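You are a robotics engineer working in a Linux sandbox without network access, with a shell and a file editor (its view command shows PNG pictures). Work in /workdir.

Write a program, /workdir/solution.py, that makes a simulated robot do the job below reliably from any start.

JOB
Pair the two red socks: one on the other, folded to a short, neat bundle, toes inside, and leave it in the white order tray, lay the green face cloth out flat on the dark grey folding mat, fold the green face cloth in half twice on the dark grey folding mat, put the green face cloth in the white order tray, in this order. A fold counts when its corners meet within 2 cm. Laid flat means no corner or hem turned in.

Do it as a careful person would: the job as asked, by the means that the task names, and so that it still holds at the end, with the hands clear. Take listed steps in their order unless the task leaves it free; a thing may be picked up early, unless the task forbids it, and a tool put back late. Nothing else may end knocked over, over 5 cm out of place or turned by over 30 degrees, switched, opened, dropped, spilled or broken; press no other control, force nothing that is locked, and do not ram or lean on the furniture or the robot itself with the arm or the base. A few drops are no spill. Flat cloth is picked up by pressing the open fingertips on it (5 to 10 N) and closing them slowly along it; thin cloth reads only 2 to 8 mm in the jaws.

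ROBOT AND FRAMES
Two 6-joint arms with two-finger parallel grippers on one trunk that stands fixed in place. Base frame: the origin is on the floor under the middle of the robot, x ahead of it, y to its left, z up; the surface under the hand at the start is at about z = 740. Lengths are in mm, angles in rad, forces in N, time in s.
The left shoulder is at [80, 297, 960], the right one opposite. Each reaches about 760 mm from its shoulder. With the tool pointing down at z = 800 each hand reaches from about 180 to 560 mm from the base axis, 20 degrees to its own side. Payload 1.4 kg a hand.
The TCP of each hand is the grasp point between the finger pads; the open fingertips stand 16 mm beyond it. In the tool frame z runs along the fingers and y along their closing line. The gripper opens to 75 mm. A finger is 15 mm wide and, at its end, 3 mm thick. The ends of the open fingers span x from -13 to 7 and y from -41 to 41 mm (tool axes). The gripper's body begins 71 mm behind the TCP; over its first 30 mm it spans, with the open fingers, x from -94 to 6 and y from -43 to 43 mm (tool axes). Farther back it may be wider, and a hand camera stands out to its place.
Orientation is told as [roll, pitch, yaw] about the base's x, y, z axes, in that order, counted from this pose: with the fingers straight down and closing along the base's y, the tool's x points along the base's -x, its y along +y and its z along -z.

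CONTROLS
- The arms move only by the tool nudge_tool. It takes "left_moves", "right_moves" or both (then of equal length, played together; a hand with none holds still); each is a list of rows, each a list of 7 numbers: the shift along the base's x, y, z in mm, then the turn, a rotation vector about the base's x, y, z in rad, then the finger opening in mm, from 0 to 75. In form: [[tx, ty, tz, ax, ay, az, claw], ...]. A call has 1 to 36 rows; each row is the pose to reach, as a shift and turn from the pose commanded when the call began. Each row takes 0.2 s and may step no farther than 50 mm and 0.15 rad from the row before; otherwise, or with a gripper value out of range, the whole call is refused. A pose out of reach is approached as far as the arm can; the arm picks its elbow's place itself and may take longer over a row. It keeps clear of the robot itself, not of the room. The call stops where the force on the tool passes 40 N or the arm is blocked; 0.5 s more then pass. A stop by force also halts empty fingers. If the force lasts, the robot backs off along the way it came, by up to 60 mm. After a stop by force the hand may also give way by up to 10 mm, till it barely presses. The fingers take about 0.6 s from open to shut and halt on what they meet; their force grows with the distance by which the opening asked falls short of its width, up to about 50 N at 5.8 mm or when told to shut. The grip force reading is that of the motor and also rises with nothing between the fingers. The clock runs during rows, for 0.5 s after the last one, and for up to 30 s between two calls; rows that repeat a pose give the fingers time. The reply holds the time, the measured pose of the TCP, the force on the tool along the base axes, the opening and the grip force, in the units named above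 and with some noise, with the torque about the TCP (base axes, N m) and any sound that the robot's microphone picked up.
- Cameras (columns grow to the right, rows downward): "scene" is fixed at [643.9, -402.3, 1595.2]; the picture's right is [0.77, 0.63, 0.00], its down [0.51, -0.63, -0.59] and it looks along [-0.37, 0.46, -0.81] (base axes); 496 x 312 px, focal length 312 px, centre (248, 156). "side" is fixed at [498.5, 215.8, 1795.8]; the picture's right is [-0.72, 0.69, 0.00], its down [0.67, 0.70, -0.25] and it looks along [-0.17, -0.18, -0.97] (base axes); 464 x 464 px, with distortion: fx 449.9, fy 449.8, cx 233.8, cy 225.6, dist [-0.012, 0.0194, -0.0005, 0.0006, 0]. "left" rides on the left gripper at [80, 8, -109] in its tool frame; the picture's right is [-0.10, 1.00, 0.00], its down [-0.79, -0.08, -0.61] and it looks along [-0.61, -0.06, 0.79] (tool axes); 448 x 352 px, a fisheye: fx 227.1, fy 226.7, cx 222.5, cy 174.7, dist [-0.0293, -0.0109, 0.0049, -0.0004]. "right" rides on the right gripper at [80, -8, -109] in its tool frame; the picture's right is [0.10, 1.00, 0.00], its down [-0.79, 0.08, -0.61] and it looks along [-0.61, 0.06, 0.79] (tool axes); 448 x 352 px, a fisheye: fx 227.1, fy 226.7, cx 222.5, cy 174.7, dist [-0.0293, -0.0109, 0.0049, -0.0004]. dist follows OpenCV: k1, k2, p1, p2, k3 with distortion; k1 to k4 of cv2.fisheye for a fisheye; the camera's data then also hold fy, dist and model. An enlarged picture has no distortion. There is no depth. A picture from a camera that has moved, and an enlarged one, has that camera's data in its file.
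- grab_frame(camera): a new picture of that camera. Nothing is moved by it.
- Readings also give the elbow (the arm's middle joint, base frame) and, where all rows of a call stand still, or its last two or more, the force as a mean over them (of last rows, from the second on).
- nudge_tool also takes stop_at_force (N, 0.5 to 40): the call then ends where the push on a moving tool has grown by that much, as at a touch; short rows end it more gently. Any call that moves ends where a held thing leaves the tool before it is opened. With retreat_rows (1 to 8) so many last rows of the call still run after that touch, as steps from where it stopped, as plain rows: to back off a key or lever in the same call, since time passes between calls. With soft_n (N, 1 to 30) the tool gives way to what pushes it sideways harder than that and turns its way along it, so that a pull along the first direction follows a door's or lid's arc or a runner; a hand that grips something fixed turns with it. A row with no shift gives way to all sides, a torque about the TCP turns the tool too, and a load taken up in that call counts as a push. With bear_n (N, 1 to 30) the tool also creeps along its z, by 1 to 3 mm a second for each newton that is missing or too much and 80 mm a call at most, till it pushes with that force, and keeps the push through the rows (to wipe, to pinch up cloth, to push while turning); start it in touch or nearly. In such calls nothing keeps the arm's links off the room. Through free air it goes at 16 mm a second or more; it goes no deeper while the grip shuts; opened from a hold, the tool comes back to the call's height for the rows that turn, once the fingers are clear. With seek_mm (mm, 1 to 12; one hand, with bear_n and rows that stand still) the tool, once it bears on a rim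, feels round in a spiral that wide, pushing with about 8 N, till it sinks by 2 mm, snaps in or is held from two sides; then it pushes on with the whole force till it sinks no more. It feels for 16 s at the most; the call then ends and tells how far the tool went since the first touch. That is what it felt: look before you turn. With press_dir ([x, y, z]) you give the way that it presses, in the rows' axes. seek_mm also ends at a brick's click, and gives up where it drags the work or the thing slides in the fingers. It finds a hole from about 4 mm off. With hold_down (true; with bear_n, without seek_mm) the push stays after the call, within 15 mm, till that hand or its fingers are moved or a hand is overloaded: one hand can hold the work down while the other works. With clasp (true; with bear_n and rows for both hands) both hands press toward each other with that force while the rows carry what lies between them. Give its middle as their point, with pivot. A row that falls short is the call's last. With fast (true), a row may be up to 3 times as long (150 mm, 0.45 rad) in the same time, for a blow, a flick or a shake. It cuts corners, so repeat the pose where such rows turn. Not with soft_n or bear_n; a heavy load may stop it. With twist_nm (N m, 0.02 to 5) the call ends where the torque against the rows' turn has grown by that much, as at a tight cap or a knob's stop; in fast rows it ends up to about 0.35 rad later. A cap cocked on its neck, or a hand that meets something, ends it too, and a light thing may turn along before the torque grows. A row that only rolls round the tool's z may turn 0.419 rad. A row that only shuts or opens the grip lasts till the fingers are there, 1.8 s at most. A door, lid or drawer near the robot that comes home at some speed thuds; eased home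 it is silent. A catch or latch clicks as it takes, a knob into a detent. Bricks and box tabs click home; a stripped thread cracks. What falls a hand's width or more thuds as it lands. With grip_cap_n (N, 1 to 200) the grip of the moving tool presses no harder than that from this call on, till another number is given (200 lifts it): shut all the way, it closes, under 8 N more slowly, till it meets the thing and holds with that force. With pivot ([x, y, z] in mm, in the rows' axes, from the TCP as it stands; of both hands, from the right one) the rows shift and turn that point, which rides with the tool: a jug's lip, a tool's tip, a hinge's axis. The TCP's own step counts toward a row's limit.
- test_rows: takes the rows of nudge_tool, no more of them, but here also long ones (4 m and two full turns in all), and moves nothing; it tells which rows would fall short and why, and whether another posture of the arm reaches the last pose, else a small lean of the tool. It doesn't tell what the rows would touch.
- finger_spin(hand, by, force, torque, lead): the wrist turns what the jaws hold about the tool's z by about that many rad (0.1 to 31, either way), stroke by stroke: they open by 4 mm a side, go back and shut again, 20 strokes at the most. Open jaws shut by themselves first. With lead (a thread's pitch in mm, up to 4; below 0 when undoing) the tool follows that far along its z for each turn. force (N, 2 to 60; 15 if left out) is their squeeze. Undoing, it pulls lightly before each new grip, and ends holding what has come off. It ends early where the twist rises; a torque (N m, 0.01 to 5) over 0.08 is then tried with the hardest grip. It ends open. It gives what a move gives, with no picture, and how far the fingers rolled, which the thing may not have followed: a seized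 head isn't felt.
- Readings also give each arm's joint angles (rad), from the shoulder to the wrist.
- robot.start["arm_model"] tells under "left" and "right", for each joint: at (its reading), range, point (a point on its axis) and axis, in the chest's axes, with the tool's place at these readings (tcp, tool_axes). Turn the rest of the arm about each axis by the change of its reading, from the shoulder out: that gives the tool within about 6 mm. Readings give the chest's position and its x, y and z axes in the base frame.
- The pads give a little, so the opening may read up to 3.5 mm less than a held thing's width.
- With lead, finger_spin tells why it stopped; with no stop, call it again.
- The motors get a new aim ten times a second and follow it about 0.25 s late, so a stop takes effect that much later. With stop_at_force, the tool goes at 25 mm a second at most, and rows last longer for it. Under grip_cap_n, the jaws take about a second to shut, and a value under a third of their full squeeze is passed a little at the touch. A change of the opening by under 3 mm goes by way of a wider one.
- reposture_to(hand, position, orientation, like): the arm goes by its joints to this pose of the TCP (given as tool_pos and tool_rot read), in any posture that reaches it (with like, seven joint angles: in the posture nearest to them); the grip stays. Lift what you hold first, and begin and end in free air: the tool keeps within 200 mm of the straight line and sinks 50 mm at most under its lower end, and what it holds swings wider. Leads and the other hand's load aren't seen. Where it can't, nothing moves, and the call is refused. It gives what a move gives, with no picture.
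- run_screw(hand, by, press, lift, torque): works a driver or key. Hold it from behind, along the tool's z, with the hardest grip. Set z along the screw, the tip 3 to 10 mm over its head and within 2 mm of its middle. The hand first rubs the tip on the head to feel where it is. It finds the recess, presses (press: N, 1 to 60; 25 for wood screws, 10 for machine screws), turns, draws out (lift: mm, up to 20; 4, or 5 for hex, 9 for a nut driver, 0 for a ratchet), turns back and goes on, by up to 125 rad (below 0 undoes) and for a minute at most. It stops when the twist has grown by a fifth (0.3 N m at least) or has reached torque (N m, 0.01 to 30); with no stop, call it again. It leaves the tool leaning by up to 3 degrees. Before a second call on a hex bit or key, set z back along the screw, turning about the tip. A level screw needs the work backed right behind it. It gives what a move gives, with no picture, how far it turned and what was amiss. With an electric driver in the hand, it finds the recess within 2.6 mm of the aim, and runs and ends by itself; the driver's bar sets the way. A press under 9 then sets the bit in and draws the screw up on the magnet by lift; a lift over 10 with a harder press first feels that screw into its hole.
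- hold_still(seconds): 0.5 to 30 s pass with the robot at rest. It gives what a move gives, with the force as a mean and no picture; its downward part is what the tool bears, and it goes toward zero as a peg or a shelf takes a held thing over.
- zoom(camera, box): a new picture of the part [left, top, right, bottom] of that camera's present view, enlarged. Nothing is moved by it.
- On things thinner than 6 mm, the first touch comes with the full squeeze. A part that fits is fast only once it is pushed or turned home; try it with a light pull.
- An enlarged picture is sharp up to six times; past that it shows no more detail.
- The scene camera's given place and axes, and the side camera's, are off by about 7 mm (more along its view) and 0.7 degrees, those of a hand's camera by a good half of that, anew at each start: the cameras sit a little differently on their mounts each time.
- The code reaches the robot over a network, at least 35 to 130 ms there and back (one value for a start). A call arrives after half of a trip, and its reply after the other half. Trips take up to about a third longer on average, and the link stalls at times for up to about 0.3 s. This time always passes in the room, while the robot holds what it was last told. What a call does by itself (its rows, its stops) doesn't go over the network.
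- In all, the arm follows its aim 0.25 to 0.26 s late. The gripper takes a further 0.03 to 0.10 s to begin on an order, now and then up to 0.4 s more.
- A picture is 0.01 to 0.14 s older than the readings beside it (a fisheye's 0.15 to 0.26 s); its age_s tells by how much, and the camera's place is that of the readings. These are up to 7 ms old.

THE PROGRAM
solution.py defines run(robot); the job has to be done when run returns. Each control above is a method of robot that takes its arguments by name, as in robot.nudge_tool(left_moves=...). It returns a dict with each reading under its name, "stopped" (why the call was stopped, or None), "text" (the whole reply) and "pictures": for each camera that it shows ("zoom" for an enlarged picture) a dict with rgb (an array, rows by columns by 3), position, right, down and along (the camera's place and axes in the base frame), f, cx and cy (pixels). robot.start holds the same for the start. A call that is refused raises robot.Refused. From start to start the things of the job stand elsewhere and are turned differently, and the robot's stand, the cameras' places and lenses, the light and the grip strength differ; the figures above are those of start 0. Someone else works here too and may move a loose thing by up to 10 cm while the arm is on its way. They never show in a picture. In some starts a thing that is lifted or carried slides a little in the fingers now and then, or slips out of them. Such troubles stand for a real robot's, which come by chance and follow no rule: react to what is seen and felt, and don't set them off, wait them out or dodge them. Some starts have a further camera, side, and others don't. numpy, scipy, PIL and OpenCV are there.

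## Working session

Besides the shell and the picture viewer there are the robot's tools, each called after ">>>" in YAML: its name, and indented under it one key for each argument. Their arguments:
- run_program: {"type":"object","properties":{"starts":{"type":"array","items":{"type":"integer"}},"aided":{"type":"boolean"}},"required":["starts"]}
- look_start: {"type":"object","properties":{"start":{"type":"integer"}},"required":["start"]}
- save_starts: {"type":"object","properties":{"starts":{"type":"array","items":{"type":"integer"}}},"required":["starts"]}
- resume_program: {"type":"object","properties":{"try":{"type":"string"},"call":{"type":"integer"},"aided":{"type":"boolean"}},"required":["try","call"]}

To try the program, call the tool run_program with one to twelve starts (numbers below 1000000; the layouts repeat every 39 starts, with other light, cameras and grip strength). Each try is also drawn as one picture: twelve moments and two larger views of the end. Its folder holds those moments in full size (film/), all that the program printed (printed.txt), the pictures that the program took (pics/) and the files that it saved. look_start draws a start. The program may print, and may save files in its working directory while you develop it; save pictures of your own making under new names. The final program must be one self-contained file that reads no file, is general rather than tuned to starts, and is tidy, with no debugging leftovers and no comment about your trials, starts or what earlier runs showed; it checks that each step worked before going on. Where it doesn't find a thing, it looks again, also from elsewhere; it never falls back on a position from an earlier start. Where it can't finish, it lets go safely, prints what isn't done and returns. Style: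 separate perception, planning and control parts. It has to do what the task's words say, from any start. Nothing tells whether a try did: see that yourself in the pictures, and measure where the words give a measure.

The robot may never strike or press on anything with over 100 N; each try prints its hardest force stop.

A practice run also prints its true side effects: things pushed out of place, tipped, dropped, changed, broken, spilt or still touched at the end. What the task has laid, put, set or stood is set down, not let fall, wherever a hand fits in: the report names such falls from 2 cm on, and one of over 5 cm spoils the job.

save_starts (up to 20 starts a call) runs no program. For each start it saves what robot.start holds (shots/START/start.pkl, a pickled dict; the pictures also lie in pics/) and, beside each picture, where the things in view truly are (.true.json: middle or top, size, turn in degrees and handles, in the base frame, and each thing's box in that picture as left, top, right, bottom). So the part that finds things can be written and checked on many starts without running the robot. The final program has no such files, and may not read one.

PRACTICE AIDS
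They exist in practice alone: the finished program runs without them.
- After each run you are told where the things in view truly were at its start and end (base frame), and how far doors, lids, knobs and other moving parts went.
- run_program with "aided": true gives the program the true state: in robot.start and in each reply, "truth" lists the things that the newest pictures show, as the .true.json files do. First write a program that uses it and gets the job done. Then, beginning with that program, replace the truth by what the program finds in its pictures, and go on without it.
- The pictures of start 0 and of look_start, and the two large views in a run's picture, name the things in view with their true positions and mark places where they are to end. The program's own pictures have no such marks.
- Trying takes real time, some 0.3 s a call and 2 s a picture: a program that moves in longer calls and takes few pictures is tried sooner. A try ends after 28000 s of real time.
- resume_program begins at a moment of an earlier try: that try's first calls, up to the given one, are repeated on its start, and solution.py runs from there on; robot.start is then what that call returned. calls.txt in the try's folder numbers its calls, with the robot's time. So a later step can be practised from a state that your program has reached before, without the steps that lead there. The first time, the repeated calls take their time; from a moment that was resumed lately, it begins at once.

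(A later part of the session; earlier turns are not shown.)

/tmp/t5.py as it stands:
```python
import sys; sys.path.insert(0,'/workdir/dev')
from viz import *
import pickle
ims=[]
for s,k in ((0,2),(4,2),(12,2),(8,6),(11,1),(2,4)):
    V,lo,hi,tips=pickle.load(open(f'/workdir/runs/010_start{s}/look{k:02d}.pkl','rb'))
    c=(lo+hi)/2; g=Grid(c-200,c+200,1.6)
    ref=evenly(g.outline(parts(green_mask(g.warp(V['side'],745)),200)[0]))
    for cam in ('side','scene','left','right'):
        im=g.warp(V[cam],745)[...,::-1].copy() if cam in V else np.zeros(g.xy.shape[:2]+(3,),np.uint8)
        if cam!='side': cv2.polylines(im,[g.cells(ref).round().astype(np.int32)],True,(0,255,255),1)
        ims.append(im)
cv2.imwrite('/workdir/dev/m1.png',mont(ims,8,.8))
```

```bash
cd /workdir && cat dev/build.sh dev/ed.py dev/trace_job.py dev/sol_job.py dev/sol_stow.py; ls dev/variants dev; ls runs | tail -40
```

```text
#!/bin/bash
cd /workdir; cat src/p*.py > dev/work.py
def sub(f,a,b,n=1):
    s=open(f).read(); assert s.count(a)>=1,(f,a); open(f,'w').write(s.replace(a,b) if n==0 else s.replace(a,b,n))
def between(f,a,b,new):
    s=open(f).read(); i=s.index(a); j=s.index(b,i) if b else len(s); open(f,'w').write(s[:i]+new+s[j:])
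H,K,S,L,Y,P,C,J=('/workdir/src/'+n+'.py' for n in 'p0_head p1_calib p2_socks p3_cloth p3_eyes p4_plan p5_control p6_job'.split())
"""runs the real Job with logging and pictures"""
import os,pickle,time,traceback
import work as W
from work import *
from hook import Spy,saveimg
def D(P): return f'{P.cost:.1f}'+('' if P.first is None else ''.join(f' {h[0]}{P.first[h].p[:2]}y{np.degrees(P.first[h].yaw):.0f}l{np.degrees(P.first[h].lean):.0f}>{P.last[h].p[:2]}y{np.degrees(P.last[h].yaw):.0f}' for h in P.first))
class Trace:
    def __init__(s,robot,side=True,cached=True,resume=False):
        spy=s.spy=Spy(robot)
        if resume: spy.start=pickle.load(open(f'/workdir/shots/{spy.number if os.path.exists(f"/workdir/shots/{spy.number}") else spy.number%39}/start.pkl','rb'))
        job=s.job=Job(spy); b=s.b=spy.body=job.body; s.k=0; s.cached=cached; s.story=[]; s.last=None; s.views=[]
        if not side: b.fixed=['scene']; b.parks={h:b.space.parking(h,b.plain['scene'].position) for h in HANDS}
        if resume:
            b.use(pickle.load(open(f'/workdir/dev/cal_{spy.number}.pkl','rb'))[0]); b.wait(0.5)
            for a in b.arms.values(): a.command=a.read; a.gap=a.opening if a.opening>20 else 0
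        find=job.eyes.find
        def traced_find(colour,name,z):
            if time.time()-spy.t0>s.limit: raise Unfinished('time')
            S=find(colour,name,z); s.flush(); s.k+=1; t=''
            if colour is red_mask:
                for x in S:
                    r=Rect.around(x.outline); t+=f'[a{x.area/1000:.1f} {r.long:.0f}x{r.wide:.0f}'
                    try: t+=f' s{read_sock(x).size:.0f}]'
                    except Exception as e: t+=' ERR]'
            else:
                q=four_corners(S[0].outline); t=' '.join(f'{v:.0f}' for v in length(q-np.roll(q,-1,0)))+f' t{cKDTree(S[0].outline).query(q)[0].max():.0f} d{(S[0].shade()<-.08).sum()} m{job.mat.margin(q).min():.0f} y{np.degrees(wrap(heading(q[1]-q[0]),np.pi/2)):.0f}'
            spy.log(f'== LOOK {s.k} call {spy.n}',t,'at',S[0].centre,'tray',job.space.tray.centre)
            g=S[0].grid; lo,hi=g.low,g.xy[-1,-1]
            v=b.close_up('side',box_points(lo,hi,15)) if 'side' in b.plain else b.close_up('scene',box_points(lo,hi,15))
            g2=Grid(lo,hi,max(hi-lo)/400); s.last=[g2,np.ascontiguousarray(g2.warp(v,z)[...,::-1]),t,'end']
            if colour is green_mask or True: pickle.dump([(x.grid.low,x.top,np.packbits(x.mask),x.z) for x in S],open(f'look{s.k:02d}.pkl','wb'))
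            return S
        job.eyes.find=traced_find
        fa=job.eyes.from_above
        def traced_fa(sight):
            cu=b.close_up; pic=b.picture; got={}
            b.close_up=lambda *a:got.setdefault('zoom',cu(*a)); b.picture=lambda *a:got.setdefault('plain',pic(*a))
            try: x=fa(sight)
            finally: del b.close_up,b.picture
            if sight.colour is green_mask:
                q=four_corners(x.outline); t=' '.join(f'{v:.0f}' for v in length(q-np.roll(q,-1,0)))+f' t{cKDTree(x.outline).query(q)[0].max():.0f} d{(x.shade()<-.08).sum()}'
            else:
                r=Rect.around(x.outline); t=f'a{x.area/1000:.1f} {r.long:.0f}x{r.wide:.0f}'
            spy.log('== ABOVE',t,'at',x.centre,'off',x.centre-sight.centre)
            pickle.dump(dict(zoom=got['zoom'],plain=got['plain'],mat=job.mat,tray=job.space.tray,folds=job.folds,sock_folds=job.sock_folds,cuffward=job.cuffward,z=x.z,top=x.top,low=x.grid.low,mask=np.packbits(x.mask),story=list(s.story)),open(f'above{s.k:02d}.pkl','wb'))
            g=x.grid; k=400/max(x.top.shape); g2=Grid(g.low,g.xy[-1,-1],1/k); im=cv2.resize(np.ascontiguousarray(x.top[...,::-1]),None,fx=k,fy=k,interpolation=cv2.INTER_CUBIC)
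            s.last=[g2,im,t,'end']
            if sight.colour is green_mask and job.spine is not None and x.area<0.4*278**2 and s.inspects: s.inspect(x)
            return x
        job.eyes.from_above=traced_fa
        le=job.handling._leave_edges; park=b.park
        def traced_le(plan,targets,*a):
            def p2(hands=HANDS):
                if s.releases:
                    for h in hands: b.raw_picture(h)
                    spy.log('released',spy.n)
                park(hands)
            b.park=p2
            try: le(plan,targets,*a)
            finally: del b.park
        job.handling._leave_edges=traced_le; s.releases=False
        for name in('fold','drag','spread','stack','stow','lay_out'): s.wrap(name)
        drift0=W.drift
        def traced_drift(view,sight,point,*a,**k):
            r=drift0(view,sight,point,*a,**k); spy.log('drift',r[0],f'{r[1]:.3f}'); return r
        W.drift=traced_drift
        ts=job.eyes.tray_shift
        def traced_ts():
            d=ts(); spy.log('tray_shift',d)
            if s.snaps:
                p=b.arms['left'].tip.p; v=b.close_up('scene',np.array([p+[x,y,z] for x in(-90,90) for y in(-90,90) for z in(-140,10)])); saveimg(f's{s.k:02d}x_hang',v.rgb)
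            return d
        job.eyes.tray_shift=traced_ts; s.snaps=True; s.limit=5400
        ci=b.close_in
        def traced_ci(targets,*a,**k):
            before={h:b.arms[h].tip.p-t for h,t in targets.items()}; ci(targets,*a,**k)
            spy.log('close_in',*[f'{h[0]} {before[h]} > {b.arms[h].tip.p-t}' for h,t in targets.items()])
        b.close_in=traced_ci
        let=b.let_go
        def traced_let():
            import sys; e=sys.exc_info()[1]; spy.log('SETBACK',e); s.story.append('!'+str(e)[:14].replace('the fabric is ','')+str(e)[14:24]); let()
        b.let_go=traced_let
    inspects=True
    def inspect(s,x):
        job,b=s.job,s.b; tray=job.space.tray
        if tray.margin(x.centre)<0: return
        q=four_corners(x.outline); way=-tray.axes[1]*np.sign(job.spine[1]); c=q[(q@(way+tray.axes[0])).argmax()]; look=c-35*tray.axes[0]
        R=tool_axes(heading(-way),0.38); lens=at_height(look+120*way,915); tip=lens-R@CAMERA+R@TIP
        with suppress(Setback): b.move({'left':[Way(tip+70*UP,R,75),Way(tip)]},rest=3)
        box=np.array([[*(look+u*tray.axes[0]+v*way),z] for u in(-110,65) for v in(-60,20) for z in(742,760)])
        v=b.close_up('left',box,b.picture('left')); b.park(['left'])
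        u,w=np.meshgrid(np.arange(-110,65,1/2.5),np.arange(-60,20,1/2.5)); pts=at_height(look+u[...,None]*tray.axes[0]+w[...,None]*way,750); uv=v.pixels(pts).astype(np.float32)
        im=cv2.remap(v.rgb,uv[...,0],uv[...,1],cv2.INTER_CUBIC); im[-6:,::25]=255; saveimg(f'i{s.k:02d}_tray',im)
    def wrap(s,name):
        f=getattr(s.job.handling,name)
        def g(sight,plan,*a):
            tag=name if name!='fold' else {W.TOE_FOLD.height:'toe',W.CUFF_FOLD.height:'cuff',W.FIRST_FOLD.height:'f1',W.SECOND_FOLD.height:'f2'}.get(plan.style.height,'fold')
            s.spy.log('== DO',tag,D(plan),'edges',*[f'{h[0]}{plan.edges[h].p}>{plan.goals[h].p}' for h in plan.edges]); s.story.append(tag)
            if s.last:
                gr,im=s.last[:2]; s.last[3]=tag; I=lambda p:tuple(int(v) for v in gr.cells(p).round())
                for h in plan.first: cv2.circle(im,I(plan.first[h].p),4,(0,255,255),-1); cv2.circle(im,I(plan.last[h].p),4,(255,255,0),1)
            if tag in('f1','f2'): s.spy.log('place',s.job.survey[1].centre,s.job.survey[2],'spine',s.job.spine,'tilts',[e.tilt for e in plan.edges.values()])
            return f(sight,plan,*a)
        setattr(s.job.handling,name,g)
    def flush(s):
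        if s.last:
            g,im,t,tag=s.last; cv2.putText(im,t,(3,im.shape[0]-6),0,.55,(255,255,255),1); cv2.imwrite(f's{s.k:02d}_{tag}.png',im); s.last=None
    def prepare(s):
        f=f'/workdir/dev/cal_{s.spy.number}.pkl'
        if s.cached and os.path.exists(f): s.b.use(pickle.load(open(f,'rb'))[0]); s.b.park()
        else:
            s.job.prepare(); pickle.dump((s.b.calibration,None),open(f,'wb'))
    def step(s,step,moves):
        try: s.job.keep_at(step,moves); s.story.append('OK'); ok=True
        except Unfinished as e: s.story.append(f'FAIL({e})'); ok=False
        except Exception: s.spy.log(traceback.format_exc()); s.story.append('CRASH'); ok=False
        s.flush(); return ok
    def end(s):
        s.spy.save(); t=f'{s.spy.clock:.0f}s '+' '.join(s.story); s.spy.log('STORY',t); print(t)
import sys; sys.path.insert(0,'/workdir/dev')
from trace_job import *
def run(robot):
    n=Spy(robot).number
    if robot.start['clock']>1:
        T=Trace(robot,resume=True); T.job.sock_folds=2; T.job.cuffward=np.array([0.2,0.98]); T.step(T.job.sock_step,14); return T.end()
    T=Trace(robot,side=n not in(241,1038,1011,1018),cached=False); T.prepare()
    if T.step(T.job.sock_step,12):
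        m=T.job.mat; T.job.eyes.mat()
        if m is not T.job.mat: T.story.append('MATMOVED')
        T.step(T.job.cloth_step,16)
    T.end()
import sys; sys.path.insert(0,'/workdir/dev')
from trace_job import *
def variant():
    L=open('/workdir/dev/variants').read().strip().split('\n'); open('/workdir/dev/variants','w').write('\n'.join(L[1:]+L[:1])); return L[0]
def run(robot):
    v=variant(); print(v); v=eval(f'dict({v})'); flip,path,spine=v.pop('flip',0),v.pop('path'),np.array([0,v.pop('spine',-1.)]); style=W.PACKET._replace(**v)
    T=Trace(robot,resume=True); job,b,Hd=T.job,T.b,T.job.handling; tray=job.eyes.tray(); job.folds=2; T.inspects=False
    sight=job.eyes.find(green_mask,'cloth',MAT_Z+7)[0]; sight=job.eyes.from_above(sight); edge=side_facing(four_corners(sight.outline),spine)
    goal=Edge(np.array([300.,120]),np.array([-1.,0]))
    plan=plan_one_hand(job.space,style,edge,goal,wrap(heading(goal.out)-heading(edge.out)+flip*np.pi),1.); print(D(plan))
    first,last=plan.first['left'],plan.last['left']; n=[0]
    b.move({'right':[Way([400,-90,860],tool_axes(np.pi/2,0.5),75),Way([400,-60,785],tool_axes(np.pi/2,0.95))]},rest=2); wide=b.picture('right')
    def snap():
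        n[0]+=1; c=b.close_up('right',np.array([[x,y,z] for x in(290,540) for y in(60,120) for z in(738,905)]),wide)
        u,w=np.meshgrid(np.arange(285,545,.7),np.arange(905,722,-.7)); uv=c.pixels(np.stack([u,0*u+85,w],-1)).astype(np.float32)
        saveimg(f'x{n[0]}',cv2.remap(c.rgb,uv[...,0],uv[...,1],cv2.INTER_CUBIC))
    def R(t): return tip_pose(last._replace(tilt=tilted(goal.out,t))).R
    def at(a,z): return at_height(last.p[:2]-a*goal.out,MAT_Z+z)
    inward=level(sight.centre-first.p[:2]); Hd._take_edges(sight,plan); print('gap',b.arms['left'].opening)
    b.move({'left':[Way(first.p+inward+95*UP),Way(at_height(first.p+1.6*inward,930)),Way(at(path[0][0],190),R(path[0][2]))]},speed=130,rest=1)
    for a,z,t in path:
        b.move({'left':[Way(at(a,z),R(t))]},speed=100,rest=2); print(b.arms['left'].tip.p-at(a,z),end=''); snap()
    Hd._leave_edges(plan,{'left':last.p}); snap()
    job.eyes.from_above(job.eyes.find(green_mask,'cloth',MAT_Z+7)[0]); T.flush(); T.end()
dev/variants

dev:
__pycache__
ab.py
bot.py
build.sh
cal_1000.pkl
cal_1002.pkl
cal_1003.pkl
cal_1004.pkl
cal_1006.pkl
cal_1011.pkl
cal_1014.pkl
cal_1015.pkl
cal_1018.pkl
cal_1036.pkl
cal_1038.pkl
cal_170.pkl
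cal_172.pkl
cal_173.pkl
cal_175.pkl
cal_179.pkl
cal_182.pkl
cal_185.pkl
cal_186.pkl
cal_195.pkl
cal_196.pkl
cal_197.pkl
cal_199.pkl
cal_200.pkl
cal_207.pkl
cal_215.pkl
cal_217.pkl
cal_219.pkl
cal_224.pkl
cal_227.pkl
cal_231.pkl
cal_234.pkl
cal_235.pkl
cal_236.pkl
cal_241.pkl
cal_243.pkl
cal_246.pkl
cal_249.pkl
cal_254.pkl
cal_256.pkl
cal_258.pkl
cal_263.pkl
cal_266.pkl
calib.py
caltest.py
cloth.py
col.py
counter
dry.py
ed.py
exp.py
exp2.py
exp3.py
f1.py
f2.py
fin.py
fuzz.py
gaps.py
grid.py
handerr.py
hook.py
hov.py
ins.py
land.py
lib.py
looks.py
m1.png
m2.png
m_004_start10.png
m_004_start2.png
mont.py
newcal_170.pkl
newcal_172.pkl
newcal_173.pkl
newcal_175.pkl
newcal_179.pkl
newcal_182.pkl
newcal_185.pkl
newcal_186.pkl
old_p0.py
oldcal
pinches.py
pk.py
reach.py
reg.py
reg_024_170.pkl
reg_024_172.pkl
reg_024_173.pkl
reg_024_175.pkl
reg_024_179.pkl
reg_024_182.pkl
reg_024_185.pkl
reg_024_186.pkl
regfit.py
regshow.py
rows.py
show.py
sol_cyc.py
sol_job.py
sol_stow.py
src_021
src_022
src_024
src_035
src_036
src_before_mat
src_old
stiff.py
summ.py
t1.py
t10.py
t2.py
t3.py
t4.py
t5.py
t6.py
t7.py
t8.py
t9.py
tips.py
tipstat.py
trace_job.py
variants
viz.py
work.py
work024.py
xs.py
035_start195
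035_start196
035_start197
035_start199
035_start200
035_start207
035_start215
035_start217
035_start219
035_start224
035_start227
035_start231
036_start234
036_start235
036_start236
036_start241
036_start243
036_start246
036_start249
036_start254
036_start256
036_start258
036_start263
036_start266
038_start266
039_start266
040_start266
041_start266
044_start1000
044_start1002
044_start1003
044_start1004
044_start1006
044_start1011
044_start1014
044_start1015
044_start1018
044_start1036
044_start1038
044_start241
```

```bash
cd /workdir && cat dev/fin.py dev/xs.py; python dev/fin.py 044 230 2; ls runs/044_start1000 runs/027* 
```

```text
"""fin.py RUN: per start the cloth after f1, after f2, in the tray, and the side view there"""
import sys,glob,cv2,numpy as np,os
run=sys.argv[1]; cell=int(sys.argv[2]); per=int(sys.argv[3]); R=[]
def cellim(f,s,w=1.):
    im=cv2.imread(f); W=int(cell*w); k=min(cell/im.shape[0],W/im.shape[1]); im=cv2.resize(im,None,fx=k,fy=k,interpolation=cv2.INTER_AREA); c=np.zeros((cell,W,3),np.uint8); c[:im.shape[0],:im.shape[1]]=im[:cell,:W]
    cv2.putText(c,f'{s}',(2,11),0,.4,(0,255,255),1); return c
for d in sorted(glob.glob(f'/workdir/runs/{run}_start*')):
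    s=d.split('start')[-1]
    for f in sorted(glob.glob(d+'/i*_tray.png'))[:1]:
        k=int(os.path.basename(f)[1:3]); a,b=([x for x in glob.glob(d+f'/s{j:02d}_*.png')][0] for j in(k-1,k))
        R.append(np.hstack([cellim(a,s),cellim(b,''),cellim(f,'',1.6)]))
while len(R)%per: R.append(R[0]*0)
cv2.imwrite('/workdir/dev/m1.png',np.vstack([np.hstack(R[i:i+per]) for i in range(0,len(R),per)]))
"""xs.py cell RUN...: a row of x*.png and the last s*.png for each run dir"""
import sys,glob,cv2,numpy as np,os
cell=int(sys.argv[1]); R=[]
for run in sys.argv[2:]:
  for d in sorted(glob.glob(f'/workdir/runs/{run}*')):
    row=[]
    for f in sorted(glob.glob(d+'/x*.png'))+sorted(glob.glob(d+'/s*_*.png'))[-1:]:
        im=cv2.imread(f); k=cell/im.shape[0]; im=cv2.resize(im,None,fx=k,fy=k,interpolation=cv2.INTER_AREA if k<1 else cv2.INTER_CUBIC)
        if os.path.basename(f)[0]=='x': im=(255*(im/255.)**.65).astype(np.uint8)
        cv2.putText(im,d.split('/')[-1][:3]+' '+os.path.basename(f)[:-4],(2,11),0,.4,(0,255,255),1); row.append(im)
    R.append(np.hstack(row))
w=max(r.shape[1] for r in R); cv2.imwrite('/workdir/dev/m1.png',np.vstack([np.pad(r,((0,0),(0,w-r.shape[1]),(0,0))) for r in R]))
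runs/027_start173:
above01.pkl
above02.pkl
calls.txt
film
film.png
log.txt
look01.pkl
look02.pkl
pics
printed.txt
rec.pkl
s01_stow.png
s02_end.png
solution.py
x1_lifted.png

runs/044_start1000:
above02.pkl
above03.pkl
above04.pkl
above05.pkl
above07.pkl
above08.pkl
above09.pkl
above10.pkl
above11.pkl
above12.pkl
calls.txt
film
film.png
i12_tray.png
log.txt
look01.pkl
look02.pkl
look03.pkl
look04.pkl
look05.pkl
look06.pkl
look07.pkl
look08.pkl
look09.pkl
look10.pkl
look11.pkl
look12.pkl
pics
printed.txt
rec.pkl
s01_stack.png
s02_toe.png
s03_cuff.png
s04_stow.png
s04x_hang.png
s05_end.png
s06_drag.png
s07_lay_out.png
s08_lay_out.png
s09_f1.png
s10_f2.png
s11_stow.png
s11x_hang.png
s12_end.png
solution.py
```

View /workdir/dev/m1.png

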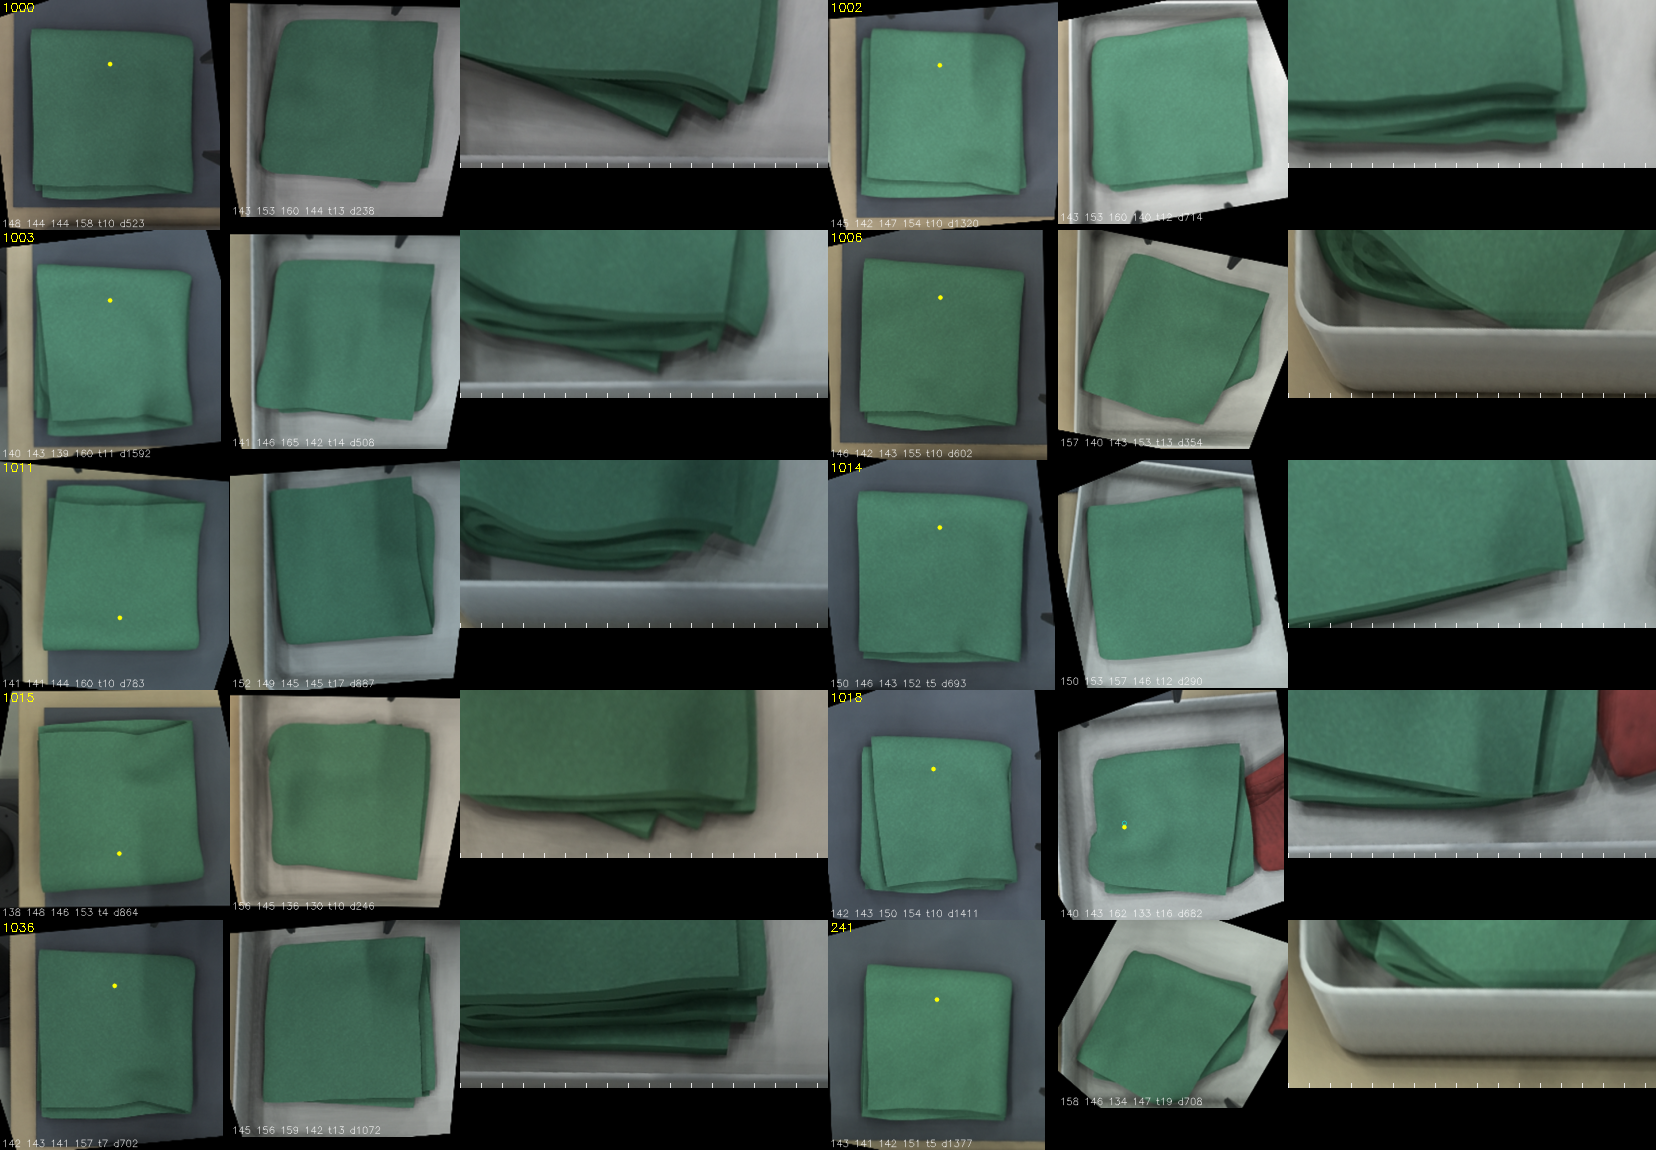

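```bash
cd /workdir && python dev/xs.py 190 027 028 029 030 031 032 033 034; for r in 027 028 029 030 031 032 033 034; do for d in runs/${r}_*; do echo $d; head -c 300 $d/printed.txt; echo; done; done
```

```text
runs/027_start173
thick=1
0.4 l[337.3  97.1]y-90l4>[388. 312.]y-90
lifted 38.4; SETBACK left hand out of reach, approached as far as the arm can
389s stow !left hand out of reach, 

runs/028_start173
thick=1
0.4 l[337.1  97. ]y-90l4>[388. 312.]y-90
pressed 38.1; pinched 6.0; lifted 5.7; 411s stow

runs/029_start173
tilt=.2,roll=.35,thick=1
0.4 l[337.3  97. ]y-90l4>[388. 312.]y-90
pressed 38.1; pinched 6.0; lifted 6.0; 409s stow

runs/030_start173
tilt=.42,thick=1
0.4 l[337.3  96.9]y-90l4>[388. 312.]y-90
pressed 38.1; pinched 6.4; lifted 5.9; 409s stow

runs/031_start173
side=0,depth=30,margin=12,tilt=.25,lead=3
0.3 l[384.8  49.8]y0l8>[392. 312.]y-90
1hang 6.2; 2down 6.1; 400s stow

runs/032_start173
side=3,at=.22
0.4 l[336.4 142. ]y-90l4>[388. 312.]y-90
1hang 5.4; 2down 5.2; 398s stow

runs/033_start173
side=3,at=.02,angle=-.785,depth=36
0.2 l[335.7 147.9]y50l8>[398. 312.]y90
1hang 3.1; 2down 3.1; 401s stow

runs/034_start173
side=1
0.4 l[430.1  95.9]y-90l8>[388. 312.]y90
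1hang 6.7; 2down 6.2; 401s stow
```

View /workdir/dev/m1.png

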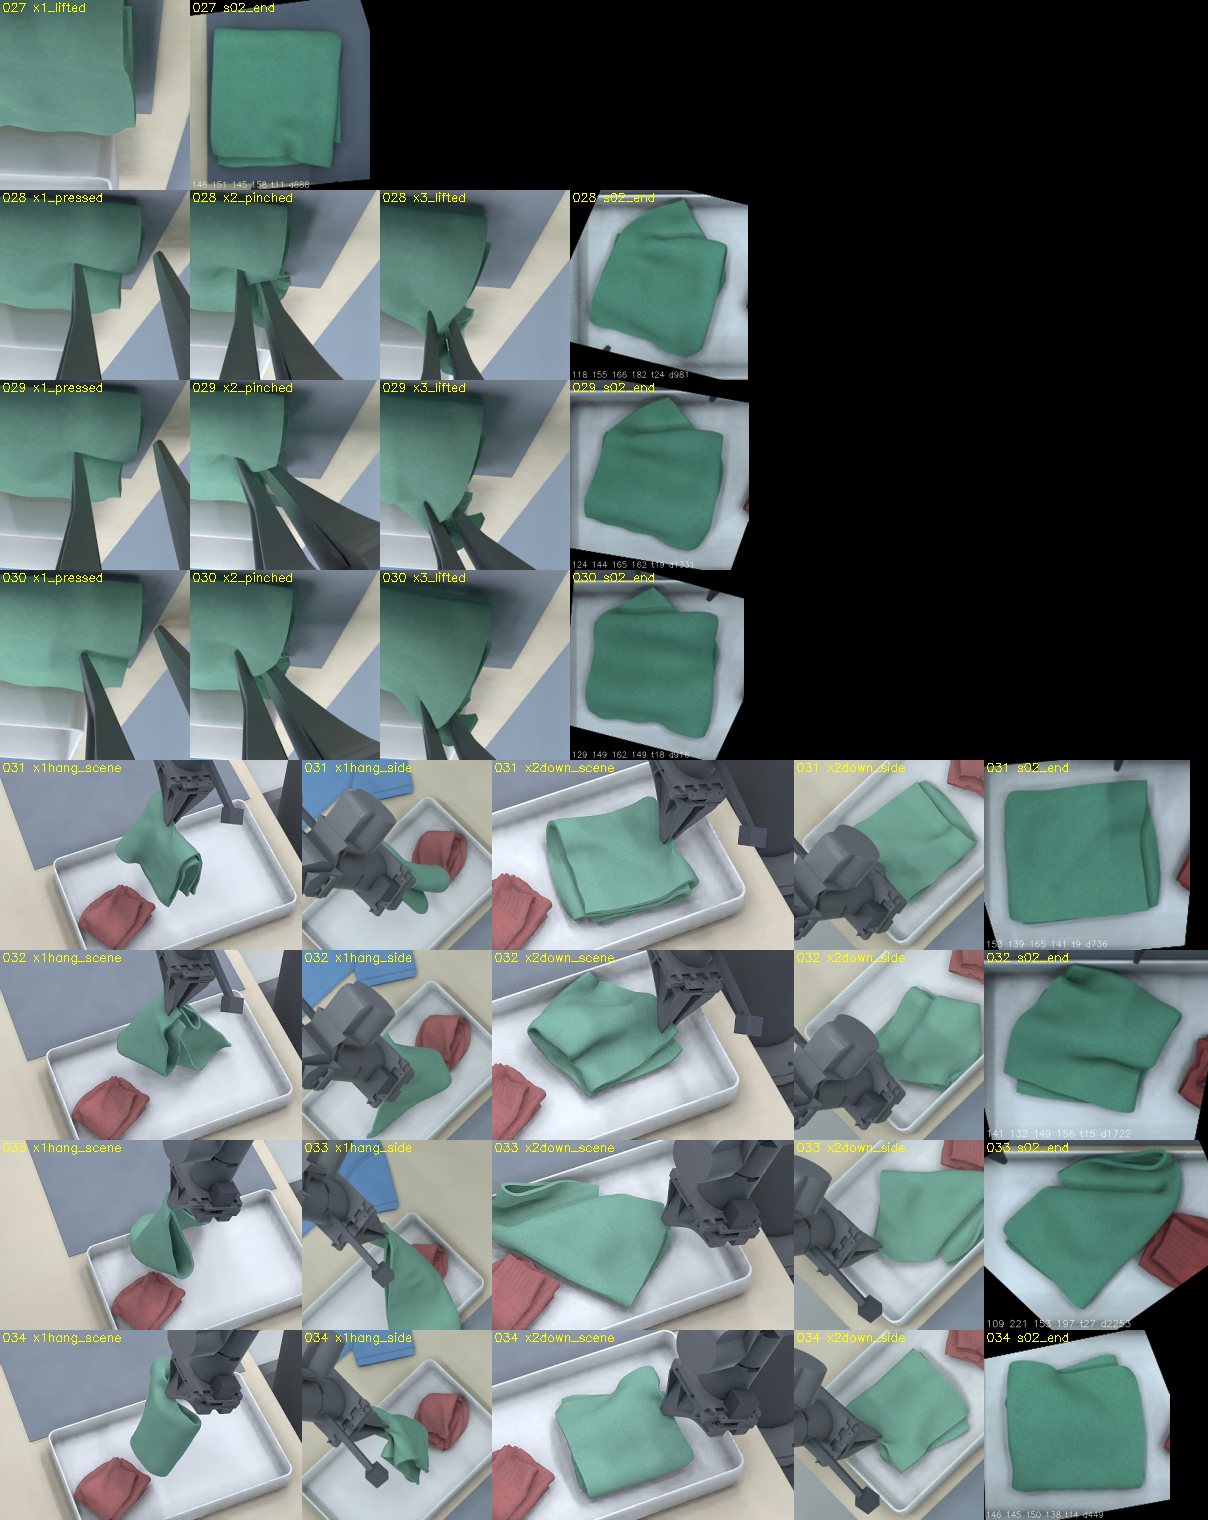

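```bash
cd /workdir && cat dev/dry.py dev/hook.py; grep -n "DO stow\|== LOOK" runs/044_start1000/log.txt runs/044_start1003/log.txt runs/044_start1006/log.txt | cut -c1-170 | tail -50
```

```text
"""dry run of the manoeuvres on a perfect robot: reports infeasible plans and bad rows"""
import sys; sys.path.insert(0,'/workdir/dev')
from t5 import *
import types
class Fake:
    class Refused(Exception): pass
    def __init__(s,n):
        s.start=pickle.load(open(f'/workdir/shots/{n}/start.pkl','rb')); s.r=dict(s.start); s.bad=[]; s.tag=''; s.rows=0
    def nudge_tool(s,**kw):
        b=s.body; poses={h:[b.arms[h].command] for h in HANDS}
        for h in HANDS:
            c=b.arms[h].command
            for m in kw.get(h+'_moves',[]): poses[h].append(Pose(c.p+m[:3],turn(m[3:6])@c.R))
            if h+'_moves' in kw:
                P=poses[h][-1]; s.r[h+'_tool_pos']=P.p; s.r[h+'_tool_rot']=Rotation.from_matrix(P.R@tool_axes(0).T).as_euler('xyz'); s.r[h+'_finger_gap']=max(kw[h+'_moves'][-1][6],6)
        n=max(map(len,poses.values())); s.rows+=n-1; B={}
        for h in HANDS:
            L=poses[h]+poses[h][-1:]*(n-len(poses[h])); T=Pose(np.array([p.p for p in L]),np.array([p.R for p in L])); ch=b.arms[h].chain
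            _,sl,roll=ch.solve(T); B[h]=ch.balls(T)
            if h+'_moves' not in kw: continue
            k=sl.argmin()
            if sl[k]<(0.03 if 'grip_cap_n' not in kw else 0.0): s.bad.append(f'{s.tag}:{h[0]} slack{sl[k]:.2f}@{T.p[k]}')
            if np.abs(roll).max()>ch.most_roll-.01 or np.abs(np.diff(roll)).max()>.5: s.bad.append(f'{s.tag}:{h[0]} roll')
            if b.space._off_robot(B[h]).min()<-8: s.bad.append(f'{s.tag}:{h[0]} robot{b.space._off_robot(B[h]).min():.0f}')
            if 'grip_cap_n' not in kw and b.space._off_bench(B[h]).min()<2: s.bad.append(f'{s.tag}:{h[0]} bench{b.space._off_bench(B[h]).min():.0f}@{T.p[b.space._off_bench(B[h]).argmin()]}row{b.space._off_bench(B[h]).argmin()}of{n}')
            tip=T.p+T.R@TIP; m=b.space.tray.margin(tip)
            if ((m>-8)&(m<14)&(tip[:,2]<788)).any(): s.bad.append(f'{s.tag}:{h[0]} rim')
        d=(length(B['left'][:,:,None]-B['right'][:,None])-Kinematics.RADII[:,None]-Kinematics.RADII).min()
        if d<-6: s.bad.append(f'{s.tag}:arms{d:.0f}')
        s.r['stopped']=None; return s.r
def rectsight(r,z=745):
    g=Grid(r.centre-230,r.centre+230,1.); return Sight(g,np.zeros(g.xy.shape[:2]+(3,),np.uint8),r.margin(g.xy)>0,z,green_mask)
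def go(n,rng,reps=1):
    sp,mat,tray,S,socks=setup(n); F=Fake(n); job=Job(F); b=F.body=job.body; b.space.tray=tray; sp=b.space; Hd=job.handling
    job.eyes.recheck=lambda s,g:g; job.eyes.tray_shift=lambda:0.; b.park(); F.bad=[]; costs={}
    def do(tag,f,sight,plan,*a):
        F.tag=tag; costs.setdefault(tag,[]).append(round(float(plan.cost),1))
        if np.isfinite(plan.cost): f(sight,plan,*a)
    def look(sight):
        F.tag='look'; h,pose=sp.lookout(sight.outline); b.move({h:[Way(at_height(pose.p,max(pose.p[2],920)),pose.R),Way(*pose)]}); b.park([h])
    pl=cloth_place(sp,mat)[0]; job.eyes.aimed=lambda s,g:g
    for _ in range(reps):
        r=Rect(*(pl.centre+rng.normal(0,7,2)),rng.normal(0,.03),278,278); x=rectsight(r); q=r.corners; look(x)
        P,spine=plan_folds(sp,q); do('f1',Hd.fold_cloth,x,P); do('relay',Hd.lay_out,x,plan_lift(sp,x,pl,rng))
        r=Rect(*(r.centre-70*r.axes[0]),r.yaw,139,284); x=rectsight(r); look(x); P=plan_second_fold(sp,r.corners,spine); do('f2',Hd.fold_cloth,x,P)
        do('shake',Hd.spread,x,plan_shake_out(sp,x,pl,rng))
        if P.first:
            r=Rect(*(r.centre+70*next(iter(P.goals.values())).out),r.yaw,142,146); x=rectsight(r); look(x); do('pk',Hd.stow,x,plan_packet(sp,r.corners,next(iter(P.edges.values())).out),STIFF)
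        x=rectsight(Rect(*(tray.centre-(170-30-72)*tray.axes[0]),tray.yaw,142,146)); do('restow',Hd.stow,x,plan_packet(sp,four_corners(x.outline),-tray.axes[0]),STIFF)
        x=rectsight(Rect(*(tray.centre-70*tray.axes[0]),tray.yaw+.2,142,146)); look(x); do('out',Hd.spread,x,plan_shake_out(sp,x,pl,rng))
        x=rectsight(Rect(*(mat.centre+[rng.normal(0,30),-280]),rng.uniform(0,3),220,170)); do('drag',Hd.drag,x,plan_drag(sp,x,pl,rng))
        x=rectsight(Rect(*(pl.centre+[0,-50]),rng.uniform(0,3),250,230)); do('lay',Hd.lay_out,x,plan_lift(sp,x,pl,rng))
    print(n,mat.centre,' '.join(f'{k}{max(v)}' for k,v in costs.items() if max(v)>2.5),'|',' '.join(dict.fromkeys(F.bad))[:420],flush=True)
if __name__=='__main__':
    for n in map(int,sys.argv[1].split(',')): go(n,np.random.default_rng(n))
"""development harness: logs every call, keeps the truth"""
import sys,os,pickle,time,json
import numpy as np, cv2
np.set_printoptions(precision=1,suppress=True,linewidth=200)
class Spy:
    def __init__(s,robot):
        s.r=robot; s.start=robot.start; s.Refused=robot.Refused; s.n=0; s.truth=robot.start.get('truth'); s.f=open('log.txt','w'); s.rec=[]; s.t0=time.time(); s.clock=0; s.body=None; s.quiet=False
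        s.number=int(os.getcwd().split('start')[-1].split('_')[0])
    def log(s,*a): print(*a,file=s.f,flush=True)
    def __getattr__(s,name):
        def call(**kw):
            r=getattr(s.r,name)(**kw); s.n+=1
            if r.get('truth'): s.truth=r['truth']
            s.clock=r.get('clock',s.clock)
            if name in('nudge_tool','hold_still'):
                s.rec.append((s.n,name,kw,{k:v for k,v in r.items() if k not in('pictures','truth','text')}))
                t=f"#{s.n} [{s.clock:.0f}|{time.time()-s.t0:.0f}] {name[:5]} {({k:v for k,v in kw.items() if 'moves' not in k and k!='press_dir'}) or ''}"
                for h in('left','right'):
                    if h+'_moves' in kw:
                        p=r[h+'_tool_pos']
                        if s.body:
                            s.body.arms[h].update(r); p=s.body.arms[h].tip.p
                        t+=f" {h[0].upper()}{len(kw[h+'_moves'])} {np.array(p)} Fz={r[h+'_contact_force'][2]} g={r[h+'_finger_gap']}/{r[h+'_gripper_force']:.0f}"
                if r['stopped']: t+=' STOP '+r['stopped'][:90]
                for k in r:
                    if 'reach' in k or 'sound' in k or 'clear' in k: t+=f' !{k[:24]}: {str(r[k])[-90:]}'
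                s.log(t)
            return r
        return call
    def things(s,name): return [t for t in (s.truth or []) if t['name']==name]
    def save(s): pickle.dump(s.rec,open('rec.pkl','wb'))
def saveimg(name,rgb): cv2.imwrite(name+'.png',np.ascontiguousarray(rgb[...,::-1]))
def begin(robot,fresh=False):
    import work as W
    spy=Spy(robot); b=W.Body(spy); spy.body=b
    f=f'/workdir/dev/cal_{spy.number}.pkl'
    if fresh or not os.path.exists(f):
        shots=W.calibrate(b); pickle.dump((b.calibration,shots),open(f,'wb'))
    else: b.use(pickle.load(open(f,'rb'))[0])
    return spy,b
def resume(robot):
    import work as W
    spy=Spy(robot); st=pickle.load(open(f'/workdir/shots/{spy.number}/start.pkl','rb'))
    spy.start=st; b=W.Body(spy); spy.body=b; b.use(pickle.load(open(f'/workdir/dev/cal_{spy.number}.pkl','rb'))[0])
    b.wait(0.5)
    for a in b.arms.values(): a.command=a.read; a.gap=a.opening if a.opening>20 else 0
    return spy,b
def snap(b,name,centre,rad=150,h=60,cams=('scene','side')):
    import work as W
    c=np.array(centre[:2],float); ims=[]
    for cam in cams:
        if cam in W.HANDS: ims.append(b.raw_picture(cam).rgb)
        elif cam in b.plain: ims.append(b.close_up(cam,W.box_points(c-rad,c+rad,h)).rgb)
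    b.robot.k=getattr(b.robot,'__dict__').get('k',0)+1
    for cam,im in zip(cams,ims): saveimg(f's{b.robot.k:02d}_{name}_{cam}',im)
runs/044_start1000/log.txt:7:== LOOK 1 call 20 [a19.2 291x118 s313][a19.2 291x119 s312] at [539.9 111.5] tray [446. 414.]
runs/044_start1000/log.txt:25:== LOOK 2 call 38 [a20.7 292x122 s312] at [386.2 130.6] tray [446. 414.]
runs/044_start1000/log.txt:44:== LOOK 3 call 58 [a14.5 206x97 s201] at [408.1 161.1] tray [446. 414.]
runs/044_start1000/log.txt:63:== LOOK 4 call 78 [a8.7 118x93 s115] at [399.6 118. ] tray [446. 414.]
runs/044_start1000/log.txt:67:== DO stow 0.1 l[395.7 106.2]y-20l4>[541.  401.7]y0 edges l[383.5  68.1]>[541.  361.7]
runs/044_start1000/log.txt:84:== LOOK 5 call 101 [a8.7 116x94 s126] at [535.6 420.7] tray [446. 414.]
runs/044_start1000/log.txt:88:== LOOK 6 call 110 200 217 197 136 t37 d5919 m-214 y-20 at [ 469.8 -135.5] tray [446. 414.]
runs/044_start1000/log.txt:104:== LOOK 7 call 126 249 280 284 272 t18 d320 m-100 y-37 at [414.9  62.6] tray [446. 414.]
runs/044_start1000/log.txt:130:== LOOK 8 call 153 279 278 276 274 t5 d107 m-13 y5 at [390.9 144.4] tray [446. 414.]
runs/044_start1000/log.txt:156:== LOOK 9 call 180 278 277 277 276 t5 d68 m15 y-0 at [407.3 129.3] tray [446. 414.]
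runs/044_start1000/log.txt:180:== LOOK 10 call 204 138 278 137 283 t5 d1381 m13 y-1 at [342.6 137.3] tray [446. 414.]
runs/044_start1000/log.txt:203:== LOOK 11 call 227 140 141 139 154 t10 d1142 m7 y2 at [340.7 208.9] tray [446. 414.]
runs/044_start1000/log.txt:207:== DO stow 0.4 l[341.9 162.7]y5l4>[336. 414.]y-80 edges l[343.  132.7]>[306. 414.]
runs/044_start1000/log.txt:225:== LOOK 12 call 251 136 138 153 132 t14 d587 m-189 y2 at [361.7 411. ] tray [446. 414.]
runs/044_start1003/log.txt:7:== LOOK 1 call 20 [a18.8 287x117 s309][a18.8 288x117 s310] at [440.5  31. ] tray [498. 312.]
runs/044_start1003/log.txt:24:== LOOK 2 call 37 [a20.1 289x120 s307] at [438.9  31.9] tray [498. 312.]
runs/044_start1003/log.txt:45:== LOOK 3 call 59 [a14.4 209x93 s200] at [461.2  62.9] tray [498. 312.]
runs/044_start1003/log.txt:64:== LOOK 4 call 79 [a7.9 111x87 s97] at [454.   16.2] tray [498. 312.]
runs/044_start1003/log.txt:68:== DO stow 0.2 l[448.6   5.2]y-20l12>[580.3 312. ]y-85 edges l[433.2 -31.6]>[540.3 312. ]
runs/044_start1003/log.txt:85:== LOOK 5 call 102 [a7.6 111x86 s103] at [599.8 323.6] tray [498. 312.]
runs/044_start1003/log.txt:89:== LOOK 6 call 111 259 176 180 147 t31 d5659 m-216 y40 at [ 517.5 -222.8] tray [498. 312.]
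runs/044_start1003/log.txt:107:== LOOK 7 call 128 158 199 275 189 t19 d6149 m-181 y0 at [ 493.  -212.8] tray [498. 312.]
runs/044_start1003/log.txt:121:== LOOK 8 call 142 167 203 268 178 t20 d6221 m-181 y0 at [ 492.4 -213.8] tray [498. 312.]
runs/044_start1003/log.txt:137:== LOOK 9 call 158 250 279 281 265 t40 d269 m-95 y-41 at [457.9 -31.1] tray [498. 312.]
runs/044_start1003/log.txt:163:== LOOK 10 call 185 277 240 275 270 t8 d3182 m-6 y9 at [498.9  10.4] tray [498. 312.]
runs/044_start1003/log.txt:189:== LOOK 11 call 212 279 276 274 278 t4 d0 m-3 y2 at [443.6  36.1] tray [498. 312.]
runs/044_start1003/log.txt:215:== LOOK 12 call 239 275 277 274 276 t5 d1 m-17 y7 at [438.   20.3] tray [498. 312.]
runs/044_start1003/log.txt:241:== LOOK 13 call 266 278 277 275 277 t4 d0 m-3 y3 at [444.5  34. ] tray [498. 312.]
runs/044_start1003/log.txt:267:== LOOK 14 call 293 276 277 276 277 t4 d0 m1 y-1 at [444.2  36.7] tray [498. 312.]
runs/044_start1003/log.txt:292:== LOOK 15 call 318 277 271 273 279 t6 d7 m5 y1 at [448.5  36.9] tray [498. 312.]
runs/044_start1003/log.txt:318:== LOOK 16 call 345 278 275 274 277 t5 d0 m-3 y3 at [444.4  37.6] tray [498. 312.]
runs/044_start1003/log.txt:344:== LOOK 17 call 372 278 275 274 277 t4 d0 m-4 y3 at [443.2  35. ] tray [498. 312.]
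runs/044_start1003/log.txt:370:== LOOK 18 call 399 277 276 274 276 t4 d0 m-3 y-1 at [441.7  29.8] tray [498. 312.]
runs/044_start1003/log.txt:394:== LOOK 19 call 423 135 280 139 279 t7 d609 m-6 y-5 at [374.4  32.3] tray [498. 312.]
runs/044_start1003/log.txt:416:== LOOK 20 call 445 140 141 138 149 t13 d2107 m1 y3 at [377.5 100.1] tray [498. 312.]
runs/044_start1003/log.txt:420:== DO stow 0.4 l[377.7  59.3]y5l8>[388. 312.]y-90 edges l[379.2  29.3]>[358. 312.]
runs/044_start1003/log.txt:437:== LOOK 21 call 468 135 138 157 136 t13 d830 m-190 y3 at [412.2 311.1] tray [498. 312.]
runs/044_start1006/log.txt:7:== LOOK 1 call 20 [a19.2 291x119 s311][a19.2 290x119 s311] at [539.1 112.2] tray [444. 416.]
runs/044_start1006/log.txt:26:== LOOK 2 call 39 [a19.5 291x119 s311] at [388.2 131.7] tray [444. 416.]
runs/044_start1006/log.txt:45:== LOOK 3 call 59 [a13.7 206x92 s197] at [409.1 160.4] tray [444. 416.]
runs/044_start1006/log.txt:64:== LOOK 4 call 79 [a8.2 114x88 s118] at [402.4 122.1] tray [444. 416.]
runs/044_start1006/log.txt:68:== DO stow 0.1 l[396.4 112.1]y-25l4>[539.2 406. ]y0 edges l[380.4  75.4]>[539.8 366. ]
runs/044_start1006/log.txt:85:== LOOK 5 call 102 [a8.0 117x85 s109] at [534.2 418.7] tray [444. 416.]
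runs/044_start1006/log.txt:89:== LOOK 6 call 111 184 215 178 152 t29 d5522 m-217 y-14 at [ 434.6 -150.8] tray [444. 416.]
runs/044_start1006/log.txt:105:== LOOK 7 call 127 276 287 175 263 t15 d4031 m-58 y26 at [412.3  86.3] tray [444. 416.]
runs/044_start1006/log.txt:129:== LOOK 8 call 151 273 281 279 271 t4 d38 m10 y3 at [415.9 137.4] tray [444. 416.]
runs/044_start1006/log.txt:155:== LOOK 9 call 177 139 281 138 280 t4 d1974 m16 y4 at [346.7 134.1] tray [444. 416.]
runs/044_start1006/log.txt:177:== LOOK 10 call 199 143 138 139 150 t10 d1310 m16 y4 at [341.4 204.1] tray [444. 416.]
runs/044_start1006/log.txt:181:== DO stow 0.4 l[342.7 159.8]y10l4>[334. 416.]y-80 edges l[345.1 129.9]>[304. 416.]
runs/044_start1006/log.txt:198:== LOOK 11 call 222 148 144 133 141 t14 d1005 m-214 y15 at [359.6 425.4] tray [444. 416.]
```

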